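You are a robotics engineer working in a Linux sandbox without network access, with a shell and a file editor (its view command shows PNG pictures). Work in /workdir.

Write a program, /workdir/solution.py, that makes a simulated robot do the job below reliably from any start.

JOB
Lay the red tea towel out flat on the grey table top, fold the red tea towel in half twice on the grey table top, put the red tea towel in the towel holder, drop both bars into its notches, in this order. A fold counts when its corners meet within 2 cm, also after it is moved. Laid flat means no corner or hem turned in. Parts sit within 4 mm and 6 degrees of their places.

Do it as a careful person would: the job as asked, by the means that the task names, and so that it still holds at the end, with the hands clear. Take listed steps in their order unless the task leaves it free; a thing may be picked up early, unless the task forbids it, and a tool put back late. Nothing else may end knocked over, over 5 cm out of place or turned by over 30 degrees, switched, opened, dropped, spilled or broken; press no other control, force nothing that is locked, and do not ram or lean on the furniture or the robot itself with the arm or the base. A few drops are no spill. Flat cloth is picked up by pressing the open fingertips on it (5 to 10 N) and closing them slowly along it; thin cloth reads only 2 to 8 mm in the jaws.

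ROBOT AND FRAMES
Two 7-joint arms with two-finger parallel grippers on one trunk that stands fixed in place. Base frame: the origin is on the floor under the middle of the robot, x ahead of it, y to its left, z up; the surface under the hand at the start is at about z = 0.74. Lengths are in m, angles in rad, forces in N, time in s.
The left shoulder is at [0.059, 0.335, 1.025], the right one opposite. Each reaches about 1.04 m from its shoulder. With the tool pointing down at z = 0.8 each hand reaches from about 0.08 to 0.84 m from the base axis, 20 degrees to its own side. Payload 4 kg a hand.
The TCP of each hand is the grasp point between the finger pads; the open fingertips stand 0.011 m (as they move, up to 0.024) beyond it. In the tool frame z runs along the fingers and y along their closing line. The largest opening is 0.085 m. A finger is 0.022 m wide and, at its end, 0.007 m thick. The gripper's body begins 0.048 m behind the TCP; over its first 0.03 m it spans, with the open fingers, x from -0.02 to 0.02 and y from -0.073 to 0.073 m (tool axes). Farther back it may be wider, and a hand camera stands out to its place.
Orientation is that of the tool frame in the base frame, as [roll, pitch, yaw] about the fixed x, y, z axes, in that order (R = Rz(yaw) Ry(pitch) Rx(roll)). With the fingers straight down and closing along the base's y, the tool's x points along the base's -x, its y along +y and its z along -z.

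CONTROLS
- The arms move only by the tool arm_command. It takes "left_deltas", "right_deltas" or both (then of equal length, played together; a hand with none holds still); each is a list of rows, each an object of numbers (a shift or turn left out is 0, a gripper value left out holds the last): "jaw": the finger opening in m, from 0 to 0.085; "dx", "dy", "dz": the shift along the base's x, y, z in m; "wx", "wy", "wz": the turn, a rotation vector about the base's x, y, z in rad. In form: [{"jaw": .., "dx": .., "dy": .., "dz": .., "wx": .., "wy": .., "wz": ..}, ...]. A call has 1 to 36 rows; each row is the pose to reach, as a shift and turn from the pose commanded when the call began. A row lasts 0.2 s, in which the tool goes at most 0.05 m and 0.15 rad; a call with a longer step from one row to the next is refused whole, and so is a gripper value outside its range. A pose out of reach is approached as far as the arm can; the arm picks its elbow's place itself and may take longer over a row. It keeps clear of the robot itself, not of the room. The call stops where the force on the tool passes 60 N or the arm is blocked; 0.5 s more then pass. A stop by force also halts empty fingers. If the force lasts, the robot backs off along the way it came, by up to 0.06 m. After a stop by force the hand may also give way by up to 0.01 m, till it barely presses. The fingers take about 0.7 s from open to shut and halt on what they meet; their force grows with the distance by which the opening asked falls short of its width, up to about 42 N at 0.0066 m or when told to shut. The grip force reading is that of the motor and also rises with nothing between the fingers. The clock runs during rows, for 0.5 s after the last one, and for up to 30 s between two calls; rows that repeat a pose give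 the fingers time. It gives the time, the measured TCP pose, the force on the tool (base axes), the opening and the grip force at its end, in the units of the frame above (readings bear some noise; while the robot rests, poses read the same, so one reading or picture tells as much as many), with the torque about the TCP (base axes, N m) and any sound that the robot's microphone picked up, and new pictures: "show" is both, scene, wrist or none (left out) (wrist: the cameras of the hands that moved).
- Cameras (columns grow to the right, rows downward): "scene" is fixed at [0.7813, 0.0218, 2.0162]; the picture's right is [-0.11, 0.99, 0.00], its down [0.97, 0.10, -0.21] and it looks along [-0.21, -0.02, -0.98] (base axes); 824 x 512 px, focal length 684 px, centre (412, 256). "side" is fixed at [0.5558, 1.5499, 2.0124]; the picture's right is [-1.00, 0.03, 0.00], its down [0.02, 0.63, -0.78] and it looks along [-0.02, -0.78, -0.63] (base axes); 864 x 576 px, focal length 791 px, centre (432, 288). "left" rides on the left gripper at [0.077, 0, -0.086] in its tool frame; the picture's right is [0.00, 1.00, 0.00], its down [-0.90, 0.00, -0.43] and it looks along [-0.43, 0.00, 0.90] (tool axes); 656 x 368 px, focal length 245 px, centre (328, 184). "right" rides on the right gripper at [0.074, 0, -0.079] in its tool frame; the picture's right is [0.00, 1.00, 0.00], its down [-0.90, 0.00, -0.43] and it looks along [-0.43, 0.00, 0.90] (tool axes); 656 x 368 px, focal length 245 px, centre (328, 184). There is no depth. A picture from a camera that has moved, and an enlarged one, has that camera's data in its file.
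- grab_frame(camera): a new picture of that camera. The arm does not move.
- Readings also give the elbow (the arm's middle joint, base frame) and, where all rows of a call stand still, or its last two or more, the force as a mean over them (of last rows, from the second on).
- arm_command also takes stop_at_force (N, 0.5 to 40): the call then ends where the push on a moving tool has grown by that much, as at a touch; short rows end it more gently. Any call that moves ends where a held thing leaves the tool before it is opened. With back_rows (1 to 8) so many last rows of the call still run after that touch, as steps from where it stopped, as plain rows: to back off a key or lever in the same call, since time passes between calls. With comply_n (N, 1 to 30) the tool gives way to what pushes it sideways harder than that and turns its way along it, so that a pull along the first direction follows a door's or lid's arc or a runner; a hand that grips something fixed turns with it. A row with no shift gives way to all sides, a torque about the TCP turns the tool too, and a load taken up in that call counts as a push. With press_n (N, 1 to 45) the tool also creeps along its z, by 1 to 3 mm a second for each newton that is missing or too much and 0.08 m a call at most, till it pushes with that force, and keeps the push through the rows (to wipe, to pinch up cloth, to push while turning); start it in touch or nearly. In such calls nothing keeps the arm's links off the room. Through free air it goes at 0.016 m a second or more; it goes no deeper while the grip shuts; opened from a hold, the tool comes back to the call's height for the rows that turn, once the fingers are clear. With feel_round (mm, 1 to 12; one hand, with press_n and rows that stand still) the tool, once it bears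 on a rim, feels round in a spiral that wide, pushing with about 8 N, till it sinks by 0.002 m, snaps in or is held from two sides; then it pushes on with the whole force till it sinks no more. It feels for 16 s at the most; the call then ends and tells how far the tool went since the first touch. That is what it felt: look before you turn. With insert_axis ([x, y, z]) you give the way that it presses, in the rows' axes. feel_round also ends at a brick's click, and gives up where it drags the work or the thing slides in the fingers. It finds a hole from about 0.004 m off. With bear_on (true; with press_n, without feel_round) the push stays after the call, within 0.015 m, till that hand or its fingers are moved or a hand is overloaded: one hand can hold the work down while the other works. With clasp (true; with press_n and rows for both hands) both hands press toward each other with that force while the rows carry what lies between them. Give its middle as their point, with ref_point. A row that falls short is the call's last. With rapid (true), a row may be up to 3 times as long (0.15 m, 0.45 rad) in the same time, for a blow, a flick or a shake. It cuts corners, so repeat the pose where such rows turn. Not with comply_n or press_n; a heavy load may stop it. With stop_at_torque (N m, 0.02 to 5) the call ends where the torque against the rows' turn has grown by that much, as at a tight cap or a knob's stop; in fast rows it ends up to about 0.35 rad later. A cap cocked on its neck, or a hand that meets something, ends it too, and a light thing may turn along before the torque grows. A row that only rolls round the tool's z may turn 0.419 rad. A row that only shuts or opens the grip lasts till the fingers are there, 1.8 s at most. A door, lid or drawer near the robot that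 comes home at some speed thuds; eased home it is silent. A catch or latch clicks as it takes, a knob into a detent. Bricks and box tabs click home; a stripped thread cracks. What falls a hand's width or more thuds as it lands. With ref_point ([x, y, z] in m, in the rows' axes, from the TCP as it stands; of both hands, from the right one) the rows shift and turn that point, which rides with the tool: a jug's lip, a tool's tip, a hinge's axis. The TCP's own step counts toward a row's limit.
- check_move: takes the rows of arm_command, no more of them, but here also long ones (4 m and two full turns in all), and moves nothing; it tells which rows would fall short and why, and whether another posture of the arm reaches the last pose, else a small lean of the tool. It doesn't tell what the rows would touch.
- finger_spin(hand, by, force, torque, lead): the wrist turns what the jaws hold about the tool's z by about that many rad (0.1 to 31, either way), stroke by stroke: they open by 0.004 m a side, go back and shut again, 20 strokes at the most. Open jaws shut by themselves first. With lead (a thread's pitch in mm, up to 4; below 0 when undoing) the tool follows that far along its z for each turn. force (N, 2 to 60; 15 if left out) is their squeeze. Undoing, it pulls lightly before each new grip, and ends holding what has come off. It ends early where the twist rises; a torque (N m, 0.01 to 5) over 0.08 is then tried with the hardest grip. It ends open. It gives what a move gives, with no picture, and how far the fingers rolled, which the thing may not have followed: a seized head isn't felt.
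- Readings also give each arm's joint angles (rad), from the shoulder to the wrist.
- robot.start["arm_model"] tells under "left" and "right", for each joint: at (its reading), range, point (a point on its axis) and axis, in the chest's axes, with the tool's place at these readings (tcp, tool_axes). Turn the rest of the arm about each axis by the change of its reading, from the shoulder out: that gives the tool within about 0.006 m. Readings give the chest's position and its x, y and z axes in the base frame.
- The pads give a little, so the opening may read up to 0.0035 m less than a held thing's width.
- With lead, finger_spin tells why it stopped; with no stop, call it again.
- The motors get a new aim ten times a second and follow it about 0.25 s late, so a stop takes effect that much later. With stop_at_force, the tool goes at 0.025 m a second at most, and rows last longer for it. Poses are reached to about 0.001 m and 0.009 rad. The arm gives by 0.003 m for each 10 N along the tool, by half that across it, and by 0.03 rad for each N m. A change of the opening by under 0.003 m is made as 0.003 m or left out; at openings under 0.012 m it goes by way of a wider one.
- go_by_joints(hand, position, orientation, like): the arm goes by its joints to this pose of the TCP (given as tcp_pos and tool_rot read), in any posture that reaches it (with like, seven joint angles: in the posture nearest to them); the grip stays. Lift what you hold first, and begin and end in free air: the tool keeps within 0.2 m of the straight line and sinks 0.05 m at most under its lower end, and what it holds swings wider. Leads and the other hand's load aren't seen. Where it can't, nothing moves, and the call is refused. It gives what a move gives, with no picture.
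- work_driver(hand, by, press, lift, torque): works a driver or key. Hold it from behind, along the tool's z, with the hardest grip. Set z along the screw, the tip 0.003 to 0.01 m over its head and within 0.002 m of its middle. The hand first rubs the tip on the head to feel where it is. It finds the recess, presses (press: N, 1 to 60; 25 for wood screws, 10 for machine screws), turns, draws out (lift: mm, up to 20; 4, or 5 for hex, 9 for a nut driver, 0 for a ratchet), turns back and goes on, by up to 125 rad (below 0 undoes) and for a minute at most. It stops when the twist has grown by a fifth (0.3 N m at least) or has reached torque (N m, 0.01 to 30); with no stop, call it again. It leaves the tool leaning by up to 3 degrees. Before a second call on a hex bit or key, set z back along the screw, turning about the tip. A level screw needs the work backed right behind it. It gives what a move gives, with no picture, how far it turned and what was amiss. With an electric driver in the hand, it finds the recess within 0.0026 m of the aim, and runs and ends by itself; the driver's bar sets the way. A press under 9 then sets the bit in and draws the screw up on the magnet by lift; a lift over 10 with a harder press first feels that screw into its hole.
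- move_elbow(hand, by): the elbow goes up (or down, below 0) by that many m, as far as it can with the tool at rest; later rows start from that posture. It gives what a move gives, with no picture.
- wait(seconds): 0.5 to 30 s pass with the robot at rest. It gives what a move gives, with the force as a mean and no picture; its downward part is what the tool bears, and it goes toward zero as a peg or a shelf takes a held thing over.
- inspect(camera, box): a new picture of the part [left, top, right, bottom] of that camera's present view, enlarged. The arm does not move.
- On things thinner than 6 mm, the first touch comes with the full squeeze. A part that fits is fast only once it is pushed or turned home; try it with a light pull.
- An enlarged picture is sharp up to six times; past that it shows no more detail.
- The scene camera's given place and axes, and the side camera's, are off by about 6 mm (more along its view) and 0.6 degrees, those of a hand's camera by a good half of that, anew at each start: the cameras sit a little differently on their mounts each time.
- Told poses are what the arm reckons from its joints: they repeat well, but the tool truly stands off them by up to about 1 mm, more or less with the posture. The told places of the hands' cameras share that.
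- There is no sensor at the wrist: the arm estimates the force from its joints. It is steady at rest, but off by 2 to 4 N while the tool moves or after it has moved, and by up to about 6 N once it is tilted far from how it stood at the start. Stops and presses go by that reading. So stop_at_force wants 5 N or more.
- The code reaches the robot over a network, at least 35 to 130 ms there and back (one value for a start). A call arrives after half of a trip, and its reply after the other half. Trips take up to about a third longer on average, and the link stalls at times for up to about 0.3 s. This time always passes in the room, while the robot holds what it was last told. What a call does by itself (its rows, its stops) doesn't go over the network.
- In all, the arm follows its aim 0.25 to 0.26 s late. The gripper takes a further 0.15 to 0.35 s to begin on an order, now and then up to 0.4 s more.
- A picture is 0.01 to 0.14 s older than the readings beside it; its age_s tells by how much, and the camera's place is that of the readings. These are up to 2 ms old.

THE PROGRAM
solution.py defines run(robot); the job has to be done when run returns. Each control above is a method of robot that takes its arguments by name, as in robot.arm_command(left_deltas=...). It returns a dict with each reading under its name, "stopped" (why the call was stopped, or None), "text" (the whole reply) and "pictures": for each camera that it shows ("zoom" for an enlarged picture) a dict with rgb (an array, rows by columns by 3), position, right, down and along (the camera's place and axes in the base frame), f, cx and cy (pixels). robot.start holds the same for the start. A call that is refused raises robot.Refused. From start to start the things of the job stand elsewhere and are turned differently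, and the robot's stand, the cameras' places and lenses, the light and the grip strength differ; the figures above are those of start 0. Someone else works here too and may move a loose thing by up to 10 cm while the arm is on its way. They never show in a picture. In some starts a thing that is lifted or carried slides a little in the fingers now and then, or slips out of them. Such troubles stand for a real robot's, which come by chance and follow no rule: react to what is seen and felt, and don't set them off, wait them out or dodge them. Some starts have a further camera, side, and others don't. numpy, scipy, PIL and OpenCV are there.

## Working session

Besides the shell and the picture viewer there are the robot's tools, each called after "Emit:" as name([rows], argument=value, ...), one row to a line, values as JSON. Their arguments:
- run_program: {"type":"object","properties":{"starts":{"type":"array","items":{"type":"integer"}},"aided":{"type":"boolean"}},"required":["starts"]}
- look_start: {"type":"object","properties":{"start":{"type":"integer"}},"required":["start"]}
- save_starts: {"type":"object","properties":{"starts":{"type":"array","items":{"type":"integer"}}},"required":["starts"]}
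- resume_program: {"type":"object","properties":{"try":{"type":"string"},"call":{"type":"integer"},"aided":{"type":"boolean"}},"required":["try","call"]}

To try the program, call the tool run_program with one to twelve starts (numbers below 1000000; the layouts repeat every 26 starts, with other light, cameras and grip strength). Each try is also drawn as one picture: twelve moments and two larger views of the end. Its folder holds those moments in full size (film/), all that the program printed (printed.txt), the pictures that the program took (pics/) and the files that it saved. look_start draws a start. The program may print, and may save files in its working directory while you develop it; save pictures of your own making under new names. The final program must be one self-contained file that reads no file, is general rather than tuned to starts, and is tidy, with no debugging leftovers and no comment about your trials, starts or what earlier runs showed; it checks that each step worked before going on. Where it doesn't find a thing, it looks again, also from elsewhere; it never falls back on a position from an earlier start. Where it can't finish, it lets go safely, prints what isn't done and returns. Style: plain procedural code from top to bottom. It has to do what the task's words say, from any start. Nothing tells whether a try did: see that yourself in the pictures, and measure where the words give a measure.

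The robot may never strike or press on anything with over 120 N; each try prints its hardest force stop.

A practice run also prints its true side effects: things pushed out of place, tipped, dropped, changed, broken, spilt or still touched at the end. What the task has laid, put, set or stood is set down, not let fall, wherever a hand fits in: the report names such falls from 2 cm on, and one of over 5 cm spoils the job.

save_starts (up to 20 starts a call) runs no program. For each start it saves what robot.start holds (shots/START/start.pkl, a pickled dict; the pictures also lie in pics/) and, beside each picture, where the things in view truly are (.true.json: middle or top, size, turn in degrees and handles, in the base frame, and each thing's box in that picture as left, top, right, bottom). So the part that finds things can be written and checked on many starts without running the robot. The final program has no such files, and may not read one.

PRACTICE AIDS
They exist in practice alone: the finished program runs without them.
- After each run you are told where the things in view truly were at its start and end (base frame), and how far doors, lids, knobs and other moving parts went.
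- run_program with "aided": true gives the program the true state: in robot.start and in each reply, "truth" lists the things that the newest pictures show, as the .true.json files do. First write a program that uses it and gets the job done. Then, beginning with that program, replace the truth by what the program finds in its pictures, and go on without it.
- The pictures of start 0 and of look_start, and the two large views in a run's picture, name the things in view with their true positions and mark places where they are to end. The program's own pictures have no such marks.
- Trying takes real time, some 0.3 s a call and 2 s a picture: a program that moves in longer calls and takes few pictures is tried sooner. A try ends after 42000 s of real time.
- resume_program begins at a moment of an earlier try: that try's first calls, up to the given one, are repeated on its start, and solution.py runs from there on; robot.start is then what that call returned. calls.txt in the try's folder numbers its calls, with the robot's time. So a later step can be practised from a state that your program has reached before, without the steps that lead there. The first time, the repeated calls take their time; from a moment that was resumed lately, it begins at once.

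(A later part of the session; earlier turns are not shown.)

```bash
cd /workdir; cat core.py
```

```text
import math

import cv2
import numpy as np
from scipy import ndimage, optimize
from scipy.spatial.transform import Rotation

HANDS = ("left", "right")
OTHER = {"left": "right", "right": "left"}
SIDE = {"left": 1.0, "right": -1.0}
SHOULDER = {"left": np.array([0.06, 0.333, 1.025]), "right": np.array([0.06, -0.333, 1.025])}
UPPER_ARM, FOREARM, ARM_RADIUS, WRIST_TO_TIP, TCP_TO_TIP = 0.4208, 0.3143, 0.048, 0.3335, 0.024
HAND_BALLS = np.array([[0, -0.02, -0.02, 0.02], [0, 0.02, -0.02, 0.02], [0, -0.045, -0.075, 0.027], [0, 0.045, -0.075, 0.027],
                       [0, 0, -0.12, 0.04], [0, 0, -0.17, 0.042], [0, 0, -0.22, 0.045], [0, 0, -0.275, 0.046], [0.076, 0, -0.12, 0.023],
                       [0.047, -0.025, -0.18, 0.026], [0.047, 0.025, -0.18, 0.026], [-0.046, 0, -0.128, 0.027]])
CAMERA = np.array([0.076, 0.0, -0.107])
DOWN = np.diag([-1.0, 1.0, -1.0])
UP = np.array([0.0, 0.0, 1.0])
TOP, TABLE = 0.74, (0.69, 0.998)
LONG, SHORT, FIRM, BOTH_HALVES = 0.50, 0.345, 0.0016, 0.003
HOLDER, RIM, NOTCH_AT, NOTCH_FLOOR = np.array([0.252, 0.332]), 0.029, 0.07, 0.046
BAR, SHAFT, CAP, CARRY = 0.28, 0.014, 0.022, 0.09
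EVERYWHERE = (np.array([0.15, -1.1]), np.array([1.15, 0.7]))
S = {"mount": {hand: np.zeros(6) for hand in HANDS}, "calibrated": False, "wall": -2.0}


class Trouble(Exception):
    """The job cannot go on."""


class Retry(Exception):
    """A step went wrong and has to begin again with a new look."""


# ---------------------------------------------------------------- geometry

def norm(v):
    return float(np.linalg.norm(v))


def unit(v):
    v = np.asarray(v, float)
    return v / (norm(v) + 1e-12)


def along(angle):
    return np.array([np.cos(angle), np.sin(angle)])


def heading(v):
    return math.atan2(v[1], v[0])


def across(v):
    return np.array([-v[1], v[0]])


def wrap(angle, period=2 * math.pi):
    return (angle + period / 2) % period - period / 2


def at(xy, height):
    """The point that lies so high over the table top."""
    return np.array([xy[0], xy[1], TOP + height])


def turn(vector):
    return cv2.Rodrigues(np.asarray(vector, float))[0]


def turn_vector(matrix):
    return Rotation.from_matrix(matrix).as_rotvec()


def tool_axes(yaw, lean):
    """Fingers down, turned by yaw (0: camera toward the robot), then leant so that they point along lean."""
    return turn([lean[1], -lean[0], 0.0]) @ turn([0.0, 0.0, yaw]) @ DOWN


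# ---------------------------------------------------------------- reach

def posture(hand, tip, axes):
    """Shoulder-to-wrist distance and wrist bend, with the elbow up."""
    z = axes[:, 2]
    wrist = tip - WRIST_TO_TIP * z - SHOULDER[hand]
    span = norm(wrist)
    rise = math.acos(np.clip((UPPER_ARM ** 2 + span ** 2 - FOREARM ** 2) / (2 * UPPER_ARM * span), -1, 1))
    out = wrist / span
    elbow = UPPER_ARM * (math.cos(rise) * out + math.sin(rise) * unit(UP - out[2] * out))
    return span, math.acos(np.clip(unit(wrist - elbow) @ z, -1, 1))


def reach_lean(hand, tip, lean=(0.0, 0.0), way=None, most=1.6):
    """The lean nearest to the wished one, changed along way, with which the arm reaches tip; None if none does."""
    outward = unit((tip - SHOULDER[hand])[:2])
    way = outward if way is None else way * np.sign(way @ outward + 1e-9)
    lean = np.asarray(lean, float)
    sign = -1.0 if posture(hand, tip, tool_axes(0.0, lean))[0] < 0.275 else 1.0
    for extra in np.arange(0.0, most, 0.02):
        span, bend = posture(hand, tip, tool_axes(0.0, lean + sign * extra * way))
        if 0.275 <= span <= 0.712 and bend <= 1.9:
            return lean + sign * extra * way
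    return None


def yaw_room(hand, tip, yaw):
    """How far the last joint stays from its ends."""
    return math.pi - abs(yaw - heading(tip - SHOULDER[hand]) - math.pi)


def pick_yaw(hand, tip, closing, near=None, then=()):
    """A yaw that shuts the fingers along closing and leaves room for the later (tip, turn) pairs."""
    near = S[hand]["yaw"] if near is None else near
    first = wrap(heading(closing) - math.pi / 2, math.pi)

    def cost(yaw):
        room = min([yaw_room(hand, tip, yaw)] + [yaw_room(hand, p, yaw + by) for p, by in then])
        return abs(yaw - near) + 40 * max(0.0, 0.3 - room)

    return min((first + k * math.pi for k in range(-1, 4)), key=cost)


# ---------------------------------------------------------------- the arms' postures

def joints_of(hand):
    return np.array(S["now"][hand + "_joint angles"], float)


def arm_at(hand, joints):
    """The places of the arm's joints and of its TCP, the tool's axes, and how the tool follows each joint."""
    model, rotation, shift = S["arms"][hand], np.eye(3), np.array(S["now"]["chest position"], float)
    points, axes = [], []
    for point, axis, angle in zip(model["point"], model["axis"], joints - model["at"]):
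        points.append(rotation @ point + shift)
        axes.append(rotation @ axis)
        rotation = turn(axes[-1] * angle) @ rotation
        shift = points[-1] - rotation @ point
    points, axes = np.array(points + [rotation @ model["tcp"] + shift]), np.array(axes)
    return points, rotation @ np.transpose(model["tool_axes"]), np.hstack([np.cross(axes, points[-1] - points[:-1]), axes]).T


def follow(hand, joints, state):
    """The joint angles that the arm takes for a hand state: it turns its joints as little as it can."""
    aim = tool_axes(state["yaw"], state["lean"])
    for _ in range(2):
        points, axes, slopes = arm_at(hand, joints)
        error = np.r_[state["tip"] - TCP_TO_TIP * aim[:, 2] - points[-1], turn_vector(aim @ axes.T)]
        joints = joints + slopes.T @ np.linalg.solve(slopes @ slopes.T + 1e-4 * np.eye(6), error)
    return joints


def forecast(hand, joints, path):
    return np.array([joints := follow(hand, joints, state) for state in path])


def wall_gap(hand, course):
    """How near the elbow comes to the wall along the table's right edge."""
    return min(arm_at(hand, joints)[0][3, 1] for joints in course) - ARM_RADIUS - S["wall"]


def strain(hand, course):
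    """How far the arm comes too near the wall or its joints' ends, or is left with its elbow aside; 0 if all is easy."""
    low, high = np.transpose(S["arms"][hand]["range"])
    ends = max(0.0, 0.07 - np.min([course - low, high - course]))
    return 40 * max(0.0, 0.045 - wall_gap(hand, course)) + 10 * ends + max(0.0, abs(course[-1, 2]) - 0.6)


def set_elbow(hand, path):
    """Swings the elbow, with the hand where it is, to the place from which the path is easiest; in small steps if it holds something."""
    choices = {0: joints_of(hand)}
    for sense in (1, -1):
        joints, swing = choices[0], sense * np.eye(7)[2]
        for step in range(1, 22):
            idle = np.linalg.svd(arm_at(hand, joints)[2])[2][-1]
            swing = idle * np.sign(idle @ swing)
            choices[sense * step] = joints = follow(hand, joints + 0.1 * swing, S[hand])

    def cost(step):
        course = forecast(hand, choices[step], [S[hand]] + path[::-2][::-1])
        aside = np.abs(course[:, 2])
        return strain(hand, course) + 0.2 * (aside.mean() + aside[-1]) + 0.005 * abs(step)

    best, now = min(range(-21, 22, 3), key=cost), S["now"]
    for step in range(best, 0, -np.sign(best) * (3 if holds(hand) else 12) or 1)[::-1]:
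        try:
            note(S["robot"].go_by_joints(hand=hand, position=now[hand + "_tcp_pos"], orientation=now[hand + "_tool_rot"], like=choices[step].tolist()))
        except S["robot"].Refused as why:
            log("   elbow refused", str(why)[:150])
            return
        log("   elbow", hand, choices[0][2], choices[step][2], joints_of(hand)[2], round(S["now"]["time_s"] - now["time_s"], 1), S["now"]["stopped"])


def clearance(joints):
    """The least gap between the two hands and arms."""
    balls = []
    for hand in HANDS:
        points, axes, _ = arm_at(hand, joints[hand])
        arm = np.vstack([np.linspace(points[5], points[3], 7), np.linspace(points[3], points[1], 8)])
        balls.append((np.vstack([points[-1] + (HAND_BALLS[:, :3] + TCP_TO_TIP * UP) @ axes.T, arm]), np.r_[HAND_BALLS[:, 3], [ARM_RADIUS] * len(arm)]))
    (p, r), (q, s) = balls
    return float(np.min(np.linalg.norm(p[:, None] - q, axis=2) - r[:, None] - s))


def prepare(paths):
    """Sets the elbows of hands in free air for their paths, and makes sure that the arms meet neither the wall nor each other."""
    count = len(next(iter(paths.values())))
    courses = {hand: np.tile(joints_of(hand), (count + 1, 1)) for hand in HANDS}
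    for hand, path in paths.items():
        courses[hand] = forecast(hand, joints_of(hand), [S[hand]] + path)
        if S[hand]["tip"][2] > TOP + 0.075 and strain(hand, courses[hand][1:]) > (0.4 if holds(hand) else 0.0):
            set_elbow(hand, path)
            courses[hand] = forecast(hand, joints_of(hand), [S[hand]] + path)
        watch(hand, courses[hand])
        if wall_gap(hand, courses[hand]) < min(0.008, wall_gap(hand, courses[hand][:1]) - 0.003):
            raise Retry("an elbow would meet the wall")
    gaps = [clearance({hand: courses[hand][i] for hand in HANDS}) for i in range(count + 1)]
    if min(gaps) < 0.03: log("   tight", min(gaps), int(np.argmin(gaps)), count)
    if min(gaps) < min(0.005, gaps[0] - 0.003):
        raise Retry("the arms would meet")


# ---------------------------------------------------------------- moving

def note(reply, zoomed=None):
    """Keeps the newest readings, and corrects the hand cameras' pictures by what is known of their mounts."""
    if "left_tcp_pos" in reply:
        S["now"] = reply
    pics = reply.get("pictures") or {}
    for name, hand in (("left", "left"), ("right", "right"), ("zoom", zoomed)):
        if name in pics and hand in HANDS:
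            pics[name] = {**remounted(pics[name], S["mount"][hand]), "jaw": width(hand)}
    if "truth" in reply:
        S["truth"] = reply["truth"]
    return reply


def tool_pose(hand):
    now = S["now"]
    return np.array(now[hand + "_tcp_pos"], float), Rotation.from_euler("xyz", now[hand + "_tool_rot"]).as_matrix()


def tip_of(hand):
    tcp, axes = tool_pose(hand)
    return tcp + TCP_TO_TIP * axes[:, 2]


def width(hand):
    return S["now"][hand + "_width"]


def holds(hand):
    return S[hand]["jaw"] == 0.0 and width(hand) > 0.0007


def read_hand(hand):
    """Takes the hand's place, yaw and lean from the readings; the yaw's winding comes from the last joint."""
    axes = tool_pose(hand)[1]
    lean = unit(axes[:2, 2]) * math.acos(np.clip(-axes[2, 2], -1, 1))
    yaw = heading(tool_axes(0.0, lean).T @ axes[:, 1] * [-1, 1, 1]) - math.pi / 2
    about = heading(tip_of(hand) - SHOULDER[hand]) + math.pi - SIDE[hand] * joints_of(hand)[6]
    if hand in S and abs(about - S[hand]["yaw"]) > 2.0: log("   winding", hand, about, S[hand]["yaw"])
    S[hand] = {"tip": tip_of(hand), "yaw": about + wrap(yaw - about), "lean": lean, "jaw": S.get(hand, {}).get("jaw")}


def play(paths, **options):
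    """Plays lists of hand states, one for each row, in as many calls as it takes."""
    count = len(next(iter(paths.values())))
    prepare(paths)
    size = math.ceil(count / math.ceil(count / 36))
    for first in range(0, count, size):
        rows = {}
        for hand, path in paths.items():
            tcp, axes = tool_pose(hand)
            rows[hand + "_deltas"] = []
            for state in path[first:first + size]:
                aim = tool_axes(state["yaw"], state["lean"])
                step = np.r_[state["tip"] - TCP_TO_TIP * aim[:, 2] - tcp, turn_vector(aim @ axes.T)]
                row = dict(zip(("dx", "dy", "dz", "wx", "wy", "wz"), map(float, step)))
                if state["jaw"] is not None:
                    row["jaw"] = float(state["jaw"])
                rows[hand + "_deltas"].append(row)
        last = first + size >= count
        try:
            reply = note(S["robot"].arm_command(**rows, **{k: v for k, v in options.items() if last or k != "show"}))
        except S["robot"].Refused as why:
            raise Retry(str(why)) from why
        missed = 0.0
        trace(rows, options)
        for hand, path in paths.items():
            S[hand] = dict(path[min(first + size, count) - 1])
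            miss = norm(tip_of(hand) - S[hand]["tip"])
            if miss > 0.008 or reply["stopped"]:
                log("   off", hand, round(miss, 4), (reply["stopped"] or "")[:60], [x[:400] for x in reply["text"].split("\n") if "short" in x])
            missed = max(missed, miss)
            read_hand(hand)
        if reply["stopped"] and "stop_at_force" in options and "left the tool" not in reply["stopped"]:
            break
        if reply["stopped"] or missed > 0.05:
            raise Retry(reply["stopped"] or "a hand fell short of its goal")
    return reply


def go_home():
    """Takes each arm, by its joints, to the posture in which it began."""
    start, done = S["robot"].start, []
    for hand in HANDS * 2:
        try:
            if hand not in done:
                note(S["robot"].go_by_joints(hand=hand, position=start[hand + "_tcp_pos"], orientation=start[hand + "_tool_rot"], like=start[hand + "_joint angles"]))
                done.append(hand)
        except S["robot"].Refused as why:
            log("   home refused", str(why)[:150])
            continue
        read_hand(hand)


def between(hand, a, b, part):
    state = {k: a[k] + (b[k] - a[k]) * part for k in ("tip", "yaw", "lean")}
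    lean = reach_lean(hand, state["tip"], state["lean"])
    state["lean"] = state["lean"] if lean is None else lean
    state["jaw"] = b["jaw"]
    return state


def row_load(a, b, speed):
    """The step from one hand state to the next, as a part of what one row may hold."""
    ra, rb = tool_axes(a["yaw"], a["lean"]), tool_axes(b["yaw"], b["lean"])
    shift = norm(b["tip"] - a["tip"] - TCP_TO_TIP * (rb[:, 2] - ra[:, 2]))
    return max(shift / (0.2 * speed), norm(turn_vector(rb @ ra.T)) / 0.14)


def move(goals, speed=0.23, hold=0, **options):
    """Moves the hands together through their lists of goals (tip, yaw, lean, jaw; what is left out stays)."""
    goals = {h: g if isinstance(g, list) else [g] for h, g in goals.items()}
    ends = {h: dict(S[h]) for h in goals}
    paths = {h: [dict(S[h])] for h in goals}
    for leg in range(max(len(g) for g in goals.values())):
        starts = ends
        ends = {h: {**starts[h], **(g[leg] if leg < len(g) else {})} for h, g in goals.items()}
        for end in ends.values():
            end["tip"], end["lean"] = np.asarray(end["tip"], float), np.asarray(end["lean"], float)
        parts = np.linspace(0.0, 1.0, 13)
        fine = {h: [paths[h][-1]] + [between(h, starts[h], ends[h], p) for p in parts[1:]] for h in goals}
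        loads = np.max([[row_load(a, b, speed) for a, b in zip(f, f[1:])] for f in fine.values()], axis=0)
        total = np.r_[0.0, np.cumsum(loads + 1e-6)]
        for place in np.interp(np.linspace(0.0, total[-1], math.ceil(total[-1]) + 1)[1:], total, range(13)):
            i = min(int(place), 11)
            for h, f in fine.items():
                state = {k: f[i][k] + (f[i + 1][k] - f[i][k]) * (place - i) for k in ("tip", "yaw", "lean")}
                paths[h].append({**state, "jaw": ends[h]["jaw"]})
    return play({h: p[1:] + [p[-1]] * hold for h, p in paths.items()}, **options)


# ---------------------------------------------------------------- seeing

def project(pic, points):
    d = np.asarray(points, float) - pic["position"]
    depth = np.maximum(d @ pic["along"], 1e-6)
    return np.stack([pic["cx"] + pic["f"] * (d @ pic["right"]) / depth, pic["cy"] + pic["f"] * (d @ pic["down"]) / depth], -1)


def remounted(pic, fix):
    """The picture with its camera shifted and turned a little, both in the camera's own axes."""
    axes = np.array([pic["right"], pic["down"], pic["along"]], float)
    return {**pic, "position": pic["position"] + fix[:3] @ axes, **dict(zip(("right", "down", "along"), turn(fix[3:]) @ axes))}


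def grab(camera):
    return note(S["robot"].grab_frame(camera=camera))["pictures"][camera]


def enlarged(hand, pic, points):
    """A new, enlarged picture of the part of pic that holds the points."""
    px, size = project(pic, points), pic["rgb"].shape[1::-1]
    box = np.r_[np.clip(px.min(0), 0, np.subtract(size, 60)), np.clip(px.max(0), 60, size)]
    return note(S["robot"].inspect(camera=hand, box=[int(v) for v in box]), hand)["pictures"]["zoom"]


def over(hand, xy, yaw, height, ahead=0.17):
    """The goal at which the hand's camera is so high over the table and sees xy a little ahead, leaning round it for reach."""
    outward = unit(xy - SHOULDER[hand][:2])
    for angle in sorted(np.arange(-0.5, 0.9, 0.02), key=abs):
        axes = tool_axes(yaw, angle * outward)
        ray = axes @ [-ahead, 0.0, 1.0]
        tip = at(xy, 0.0) + ray * height / ray[2] - axes @ CAMERA
        span, bend = posture(hand, tip, axes)
        if 0.28 <= span <= 0.708 and bend <= 1.88:
            return {"tip": tip, "yaw": yaw, "lean": angle * outward}
    raise Retry("a place to be looked at is out of reach")


def look(goals):
    """Moves the hands to their goals and gives their cameras' pictures."""
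    reply = move(goals, hold=1, show="wrist")
    return {h: reply["pictures"][h] if h in reply["pictures"] else grab(h) for h in goals}


def disc(radius):
    return cv2.getStructuringElement(cv2.MORPH_ELLIPSE, (2 * radius + 1, 2 * radius + 1))


def sample(pic, points):
    """The picture's colours at a grid of points, and which of them it shows clear of the hand's own fingers."""
    px = (project(pic, points) - 0.5).astype(np.float32)
    rows, cols = pic["rgb"].shape[:2]
    shown = (px[..., 0] > 0) & (px[..., 0] < cols - 1) & (px[..., 1] > 0) & (px[..., 1] < rows - 1)
    if "jaw" in pic:
        u, v = np.abs(px[..., 0] - pic["cx"]) / pic["f"], (px[..., 1] - pic["cy"]) / pic["f"]
        gap = 4.0 * pic["jaw"]
        shown &= (v < 0.11) | (u > 0.12 + gap + 1.25 * (v - 0.11)) | ((u < gap - 0.05) & (v < 0.55))
    return cv2.remap(np.asarray(pic["rgb"], np.float32), px[..., 0], px[..., 1], cv2.INTER_LINEAR), shown


def from_above(pic, low, high, height, cell):
    """The picture redrawn on a level plane (rows along x, columns along y), and where it has something to show."""
    x, y = np.meshgrid(np.arange(low[0], high[0], cell), np.arange(low[1], high[1], cell), indexing="ij")
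    return sample(pic, np.stack([x, y, np.full_like(x, TOP + height)], -1))


def tints(rgb, shown):
    """Redness, yellowness and brightness as logarithms, each against the grey of the table."""
    r, g, b = np.moveaxis(np.log(rgb + 6.0), -1, 0)
    red, yellow, light = r - g, g - b, g
    grey = shown & (red < 0.24) & (yellow < 0.3) & (light > np.percentile(light[shown], 90) - 0.7)
    if grey.sum() < 50:
        grey = shown
    return [c - np.median(c[grey]) for c in (red, yellow, light)]


def cloth_view(pics, low, high, height=0.002, cell=0.001):
    """The towel seen from above in one or more pictures: its mask, its outline, and where nothing is known."""
    best = None
    for pic in pics:
        rgb, shown = from_above(pic, low, high, height, cell)
        if shown.sum() < 500:
            continue
        red, yellow, light = tints(cv2.GaussianBlur(rgb, (0, 0), 0.8), shown)
        dark = ((light < -0.8) & (red < 0.25)).astype(np.uint8)
        dark = cv2.dilate(cv2.morphologyEx(dark, cv2.MORPH_OPEN, disc(9)), disc(5))
        x, y = np.ogrid[low[0]:high[0]:cell, low[1]:high[1]:cell]
        range_ = np.sqrt((x - pic["position"][0]) ** 2 + (y - pic["position"][1]) ** 2 + (pic["position"][2] - TOP) ** 2)
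        layer = np.dstack([np.where(shown & (dark == 0), 1.0 / range_, 0.0), red, yellow, light, rgb])
        best = layer if best is None else np.where(layer[..., :1] > best[..., :1], layer, best)
    if best is None:
        return None
    known, red, yellow, light = best[..., 0] > 0, best[..., 1], best[..., 2], best[..., 3]
    strong = (known & (red > 0.5) & (yellow < 0.3 * red)).astype(np.uint8)
    strong = cv2.morphologyEx(strong, cv2.MORPH_OPEN, disc(2))
    pale = known & (red > 0.085) & (yellow < 0.6 * red + 0.06) & (cv2.dilate(strong, disc(13)) > 0)
    mask = cv2.morphologyEx(((strong > 0) | pale).astype(np.uint8), cv2.MORPH_OPEN, disc(1))
    mask = cv2.morphologyEx(np.pad(mask, 14), cv2.MORPH_CLOSE, disc(13))[14:-14, 14:-14].copy()
    contours = cv2.findContours(mask, cv2.RETR_EXTERNAL, cv2.CHAIN_APPROX_NONE)[0]
    contour = max(contours, key=cv2.contourArea, default=None)
    if contour is None or cv2.contourArea(contour) * cell ** 2 < 0.0006:
        return None
    mask = cv2.drawContours(np.zeros_like(mask), [contour], -1, 1, -1)
    cells = contour[:, 0, ::-1]
    edge = cv2.erode(np.pad(known, 1).astype(np.uint8), disc(5))[1:-1, 1:-1][cells[:, 0], cells[:, 1]] > 0
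    ring = ndimage.gaussian_filter1d(cells * cell + low, 1.5, axis=0, mode="wrap")
    run = np.r_[0.0, np.cumsum(np.linalg.norm(np.diff(ring, axis=0), axis=1))]
    even = np.arange(0.0, run[-1], 0.001)
    outline = np.stack([np.interp(even, run, ring[:, k]) for k in (0, 1)], -1)
    free = np.interp(even, run, edge.astype(float)) > 0.99
    if np.sum(outline[:, 0] * np.roll(outline[:, 1], -1) - outline[:, 1] * np.roll(outline[:, 0], -1)) < 0:
        outline, free = outline[::-1], free[::-1]
    return {"mask": mask, "known": known, "outline": outline, "free": free, "low": np.array(low), "cell": cell, "rgb": best[..., 4:],
            "red": red, "area": mask.sum() * cell ** 2, "middle": np.array(ndimage.center_of_mass(mask)) * cell + low}


def fit_line(points):
    """A point, the direction from the first point to the last, and the scatter about the line."""
    middle = points.mean(0)
    way = np.linalg.svd(points - middle, full_matrices=False)[2][0]
    way = way * np.sign(way @ (points[-1] - points[0]) + 1e-12)
    return middle, way, float(np.std((points - middle) @ across(way)))


def crossing(p, u, q, v):
    return p + u * ((q - p) @ across(v)) / (u @ across(v) + 1e-12)


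def straight_run(view, index, step):
    """How many outline points on from index, in the sense of step, stay on one straight line."""
    line = view["outline"]
    points = line[(index + step * np.arange(8, min(640, len(line) // 2))) % len(line)]
    run = 0
    for n in range(12, len(points), 4):
        chord = unit(points[n] - points[0])
        if np.abs((points[:n] - points[0]) @ across(chord)).max() > 0.003 + 0.000018 * n:
            break
        run = n
    return run + 8


def weave_match(view, xy, way, radius=0.033):
    """How the checks round xy run: the size of the number tells how plainly, its real part how well along and across way."""
    i, j = np.round((xy - view["low"]) / view["cell"]).astype(int)
    r = int(radius / view["cell"])
    box = np.s_[max(i - r, 0):max(i + r, 2), max(j - r, 0):max(j + r, 2)]
    inside = cv2.erode(view["mask"] & view["known"], disc(3))[box]
    if inside.sum() < 200:
        return 0j
    dx, dy = np.gradient(cv2.GaussianBlur(view["red"][box], (0, 0), 1.5))
    weight = (dx ** 2 + dy ** 2) * inside
    return np.sum(weight * np.exp(4j * (np.arctan2(dy, dx) - heading(way)))) / (weight.sum() + 1e-9)


def find_tips(view):
    """The pointed places of the outline, each with its two edges and whether it is a flat corner of the towel."""
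    line, count = view["outline"], len(view["outline"])
    ahead, behind = np.roll(line, -22, 0) - line, line - np.roll(line, 22, 0)
    bend = np.arctan2(behind[:, 0] * ahead[:, 1] - behind[:, 1] * ahead[:, 0], np.sum(ahead * behind, 1))
    tips = []
    for i in np.flatnonzero((bend > 0.7) & (bend == ndimage.maximum_filter1d(bend, 41, mode="wrap"))):
        if not view["free"][(i + np.arange(-20, 21)) % count].all():
            continue
        runs = [straight_run(view, i, s) for s in (1, -1)]
        (p, u, su), (q, v, sv) = (fit_line(line[(i + s * np.arange(8, np.clip(n - 10, 50, 80))) % count]) for s, n in zip((1, -1), runs))
        angle = math.acos(np.clip(u @ v, -1, 1))
        point = crossing(p, u, q, v) if 0.9 < angle < 2.3 else line[i]
        blunt = float(np.min(np.linalg.norm(line - point, axis=1)))
        point = point if blunt < 0.012 else line[i]
        inward = unit(unit(p - line[i]) + unit(q - line[i]))
        weave = weave_match(view, point + 0.05 * inward, along(heading(inward) + math.pi / 4))
        around = point + 0.08 * along(np.linspace(0.0, 2 * math.pi, 72, endpoint=False)).T
        bulk = 4 * np.mean(ndimage.map_coordinates(view["mask"], ((around - view["low"]) / view["cell"]).T, order=0))
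        tips.append({"point": point, "inward": inward, "edges": (u, v), "angle": angle, "blunt": blunt, "weave": weave.real, "plain": abs(weave), "bulk": bulk,
                     "runs": [n * 0.001 for n in runs], "ends": [line[(i + s * n) % count] for s, n in zip((1, -1), runs)],
                     "clean": abs(angle - math.pi / 2) < 0.27 and blunt < 0.01 and max(su, sv) < 0.0017 and weave.real > 0.42})
    return tips
```

```bash
cd /workdir; cat fold.py
```

```text
# ---------------------------------------------------------------- folding

def pinch_ridge(spots, closing, gap, base=0.0):
    """Presses both fingertips of each hand on the cloth and shuts them evenly, so that a ridge rises at its spot."""
    goals = {}
    for hand, xy in spots.items():
        yaw = pick_yaw(hand, at(xy, 0.0), closing, near=side_yaw(hand))
        lean = level_lean(hand, xy, yaw)
        if lean is None:
            raise Retry("the towel is out of reach")
        low = 0.008 - finger_short(gap) + 0.011 * math.sin(norm(lean))
        goals[hand] = [{"tip": at(xy, base + height), "yaw": yaw, "lean": lean, "jaw": gap} for height in (0.06, 0.02, low)]
    move(goals, speed=0.18)
    play({h: [{**S[h], "jaw": gap * k} for k in [1.0] * 6 + list(np.linspace(1, 0, 8)[1:]) + [0.0]] for h in spots}, press_n=8)
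    st("shut")
    return all(width(hand) > FIRM for hand in spots)


def first_fold(box):
    """Lifts the flat towel by its long middle line, so that it hangs doubled, and draws it in over the table's edge."""
    middle, way = box["middle"], box["way"]
    for inset, gap in ((0.016, 0.034), (0.022, 0.04), (0.016, 0.046)):
        if pinch_ridge({h: middle + SIDE[h] * way * (box["length"] / 2 - inset) for h in HANDS}, across(way), gap):
            break
        log("weak ridge")
        let_go(jaw=gap)
    else:
        raise Retry("the towel's middle cannot be pinched")
    span = norm(S["left"]["tip"] - S["right"]["tip"])
    move({h: {**goal, "yaw": side_yaw(h)} for h, goal in pair(middle[0], 0.21, span - 0.006).items()}, speed=0.15); st("hang")
    check_hold(*HANDS)
    draw_in(span - 0.003, SHORT / 2, S["table"]["front"] + SHORT / 2 - 0.01)
    let_go(["right"], jaw=0.014)
    if P["explicit"]:
        let_go(["left"], jaw=0.014)
    else:
        raise_flap()


def raise_flap():
    """Bends back the edge that the left hand holds, so that it stays raised and a finger can later push against it."""
    def travel(lean):
        course = forecast("left", joints_of("left"), [{**S["left"], "lean": lean * k} for k in np.linspace(0.0, 1.0, 14)])
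        return np.abs(np.diff(course, axis=0)).sum() + abs(lean[1])

    lean = min((np.array([0.52, aside]) for aside in np.linspace(-0.2, 0.2, 9)), key=travel)
    move({"left": [{"tip": at(S["left"]["tip"], 0.007), "lean": lean}, {"lean": (0.0, 0.0)}]})
    let_go(["left"], jaw=0.014); jw("left", "flap"); log("flap", lean, joints_of("left"))


def fold_point(box, sense, inset):
    """The point of the rectangle's far edge that lies so far in from its left (sense 1) or right (sense -1) end."""
    view, way, out = box["view"], sense * box["way"], -across(box["way"])
    point = box["middle"] + out * (box["breadth"] / 2 - 0.03) + way * (box["length"] / 2 - 0.05)
    point = point + way * (edge_from(view, point, way, 0.012) - inset)
    return point + out * edge_from(view, point, out, 0.01)


def swing_over(strip):
    """Takes the right end of the doubled towel by its fold and swings it over onto the left end."""
    way, out = strip["way"], -across(strip["way"])
    hand = "left" if strip["middle"][1] > 0 else "right"
    yaw = heading(out) + 1.5 * math.pi
    move({OTHER[hand]: park(OTHER[hand], strip["middle"][1] - SIDE[hand] * 0.22)})
    if P["explicit"]:
        move({"right": park("right", strip["middle"][1] - 0.22)})
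        pinch({"left": (fold_point(strip, 1, 0.018), -out, 0.024, yaw)}); raise_flap()
        move({OTHER[hand]: park(OTHER[hand], strip["middle"][1] - SIDE[hand] * 0.22)})
    if not pinch({hand: (fold_point(strip, -1, 0.018), -out, 0.023, yaw)}):
        raise Retry("the towel's end is not firmly held")
    jw(hand, "regrip")
    start, end = S[hand]["tip"][:2], fold_point(strip, 1, 0.016) - 0.025 * out
    legs = []
    for angle in np.linspace(0.0, math.pi, 9)[1:-1]:
        xy = (start + end) / 2 + (start - end) / 2 * math.cos(angle) * (1 - 0.12 * math.sin(angle)) - 0.06 * math.sin(angle) * out
        legs.append({"tip": at(xy, 0.01 + 0.17 * math.sin(angle)), "yaw": yaw - angle, "lean": (0.0, 0.0)})
    legs += [{"tip": at(end - back * out, height), "yaw": yaw - math.pi} for back, height in ((0.025, 0.035), (0.008, 0.015), (0.0, 0.012))]
    move({hand: legs}, speed=0.15); st("door"); jw(hand, "landed")
    check_hold(hand)
    let_go([hand], jaw=0.014)
    move({"right": park("right", strip["middle"][1] + 0.05)})
    return see_stack("left", strip["middle"] + way * LONG / 4, way)


def square_up(box):
    """Takes the twice folded towel by both ends of its first fold, lets its layers hang straight, and lays it down beside the holder."""
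    table, out = S["table"], -across(box["way"])
    yaws = {h: side_yaw(OTHER[h]) + heading(out) for h in HANDS}
    firm = pinch({"left": (fold_point(box, 1, 0.02), -out, 0.023, yaws["left"]), "right": (fold_point(box, -1, 0.028), -out, 0.026, yaws["right"])})
    jw("left", "pair"); jw("right", "C")
    if not firm:
        raise Retry("the folded towel is not firmly held")
    span, y = norm(S["left"]["tip"] - S["right"]["tip"]) - 0.002, max(table["middle"] - 0.06, -0.2)
    move({h: {**goal, "yaw": side_yaw(OTHER[h])} for h, goal in pair(box["middle"][0], 0.21, span, y, lean=(0.0, 0.0)).items()}, speed=0.15, hold=2)
    st("hang"); log("gaps", gaps()); jw("left", "hang")
    check_hold(*HANDS)
    if width("left") < BOTH_HALVES:
        raise Retry("only one half of the folded towel is held")
    end = np.clip(S["holder"][0] + 0.07, table["front"] + 0.19, 0.68)
    draw_in(span, SHORT / 2, end, 0.012, y)
    let_go(jaw=0.03)
    move({"left": park("left", y + 0.1)})
    return np.array([end - 0.07, y])


def see_stack(hand, middle, way, base=0.0):
    """Looks at the twice folded towel from above; gives the rectangle that fits it."""
    for _ in range(4):
        pic = look({hand: {**over(hand, middle, math.pi + wrap(heading(way) - math.pi / 2, math.pi), 0.32, 0.2), "jaw": 0.085}})[hand]
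        view = cloth_view([pic], middle - 0.3, middle + 0.3, base + 0.008)
        if view is None:
            break
        show("stack", view, pics=[pic]); log("gaps", gaps())
        if view["free"].all() and norm(view["middle"] - middle) < 0.04:
            return outline_box(view, way)
        middle = view["middle"]
    raise Retry("the folded towel is not seen whole")


def check_shape(box, length, breadth, slack, what):
    """Makes sure that the outline is a rectangle of about that size, as it is only when the layers lie on each other."""
    if max(abs(box["length"] - length), abs(box["breadth"] - breadth), box["short"] - 0.003, box["spill"] - 0.002) > slack:
        raise Retry("the corners of the %s do not meet" % what)


def trail(hold, course, end, down):
    """Points (xy, course) on which to lead the towel, like a trailer, until it lies straight along down behind end."""
    axle, path = hold - 0.17 * along(course), []
    while not path or (end - hold) @ along(down) > 0.0025 and len(path) < 250:
        wish = down - math.atan((axle - end) @ across(along(down)) / 0.12)
        hold = hold + 0.005 * along(course + np.clip(2.5 * wrap(wish - course), -0.9, 0.9))
        course += wrap(heading(hold - axle) - course)
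        axle = hold - 0.17 * along(course)
        path.append((hold, course))
    return path[::-6][::-1]


def into_holder(box):
    """Takes the folded towel by the middle of its second fold and leads it over the holder's side wall, its open end trailing."""
    way, holder = box["way"], S["holder"]
    down = holder[2] - math.pi / 2
    edge = box["middle"] + way * edge_from(box["view"], box["middle"], way, 0.015)
    if not pinch({"right": (edge, -way, 0.027, heading(way) + 1.5 * math.pi)}):
        raise Retry("the folded towel is not firmly held")
    jw("right", "carry")
    end = holder[:2] + along(down) * (box["length"] / 2 - 0.02)
    goals = []
    for i, (xy, course) in enumerate(trail(S["right"]["tip"][:2], heading(way), end, down)):
        height = min(0.03 * (i + 1.5), np.interp(norm(end - xy), [0.0, 0.03, 0.12, 0.2], [0.024, 0.035, 0.065, 0.07]))
        goals.append({"tip": at(xy, height), "yaw": course + 1.5 * math.pi, "lean": (0.0, 0.0)})
    for part in (goals[:2], goals[2:]):
        if part:
            move({"right": part}, speed=0.12); st("carry"); log("gaps", gaps())
        check_hold("right")
    let_go(["right"], jaw=0.03)


def check_in_holder(length, breadth):
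    """Makes sure that the towel lies inside the holder's walls, folded as it was."""
    holder = S["holder"]
    box = see_stack("right", holder[:2], along(holder[2] - math.pi / 2), 0.008); st("in")
    own = (box["view"]["outline"] - holder[:2]) @ np.array([along(holder[2]), across(along(holder[2]))]).T
    if np.any(np.abs(own) > HOLDER / 2 - 0.008):
        raise Retry("the towel does not lie inside the holder")
    check_shape(box, length, breadth, P["slack3"], "towel in the holder")


def fetch_back():
    """Lifts the towel out of the holder or off its wall, if it lies there, and puts it on the free part of the table."""
    for _ in range(4):
        holder, _ = see_holder()
        pic = look({"right": over("right", holder[:2] + [0.0, 0.1], math.pi, 0.44, 0.22)})["right"]
        view = cloth_view([pic], holder[:2] - 0.3, holder[:2] + [0.3, 0.55], 0.015)
        show("fetch", view)
        if view is None:
            return
        cells = np.argwhere(view["mask"][::4, ::4]) * 4
        points, depth = cells * view["cell"] + view["low"], ndimage.distance_transform_edt(view["mask"])[tuple(cells.T)] * view["cell"]
        beyond = np.max(np.abs((points - holder[:2]) @ np.array([along(holder[2]), across(along(holder[2]))]).T) - HOLDER / 2, axis=1)
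        if beyond.min() > 0.0:
            return
        best = np.argmax(np.minimum(depth, 0.03) + np.minimum(np.abs(beyond), 0.06))
        move({"left": park("left", S["table"]["middle"])})
        if pinch_ridge({"right": points[best]}, [0.0, 1.0], 0.05, 0.016 if beyond[best] < 0 else 0.006):
            move({"right": {"tip": at(points[best], 0.55)}}, speed=0.15)
        put_down()
```

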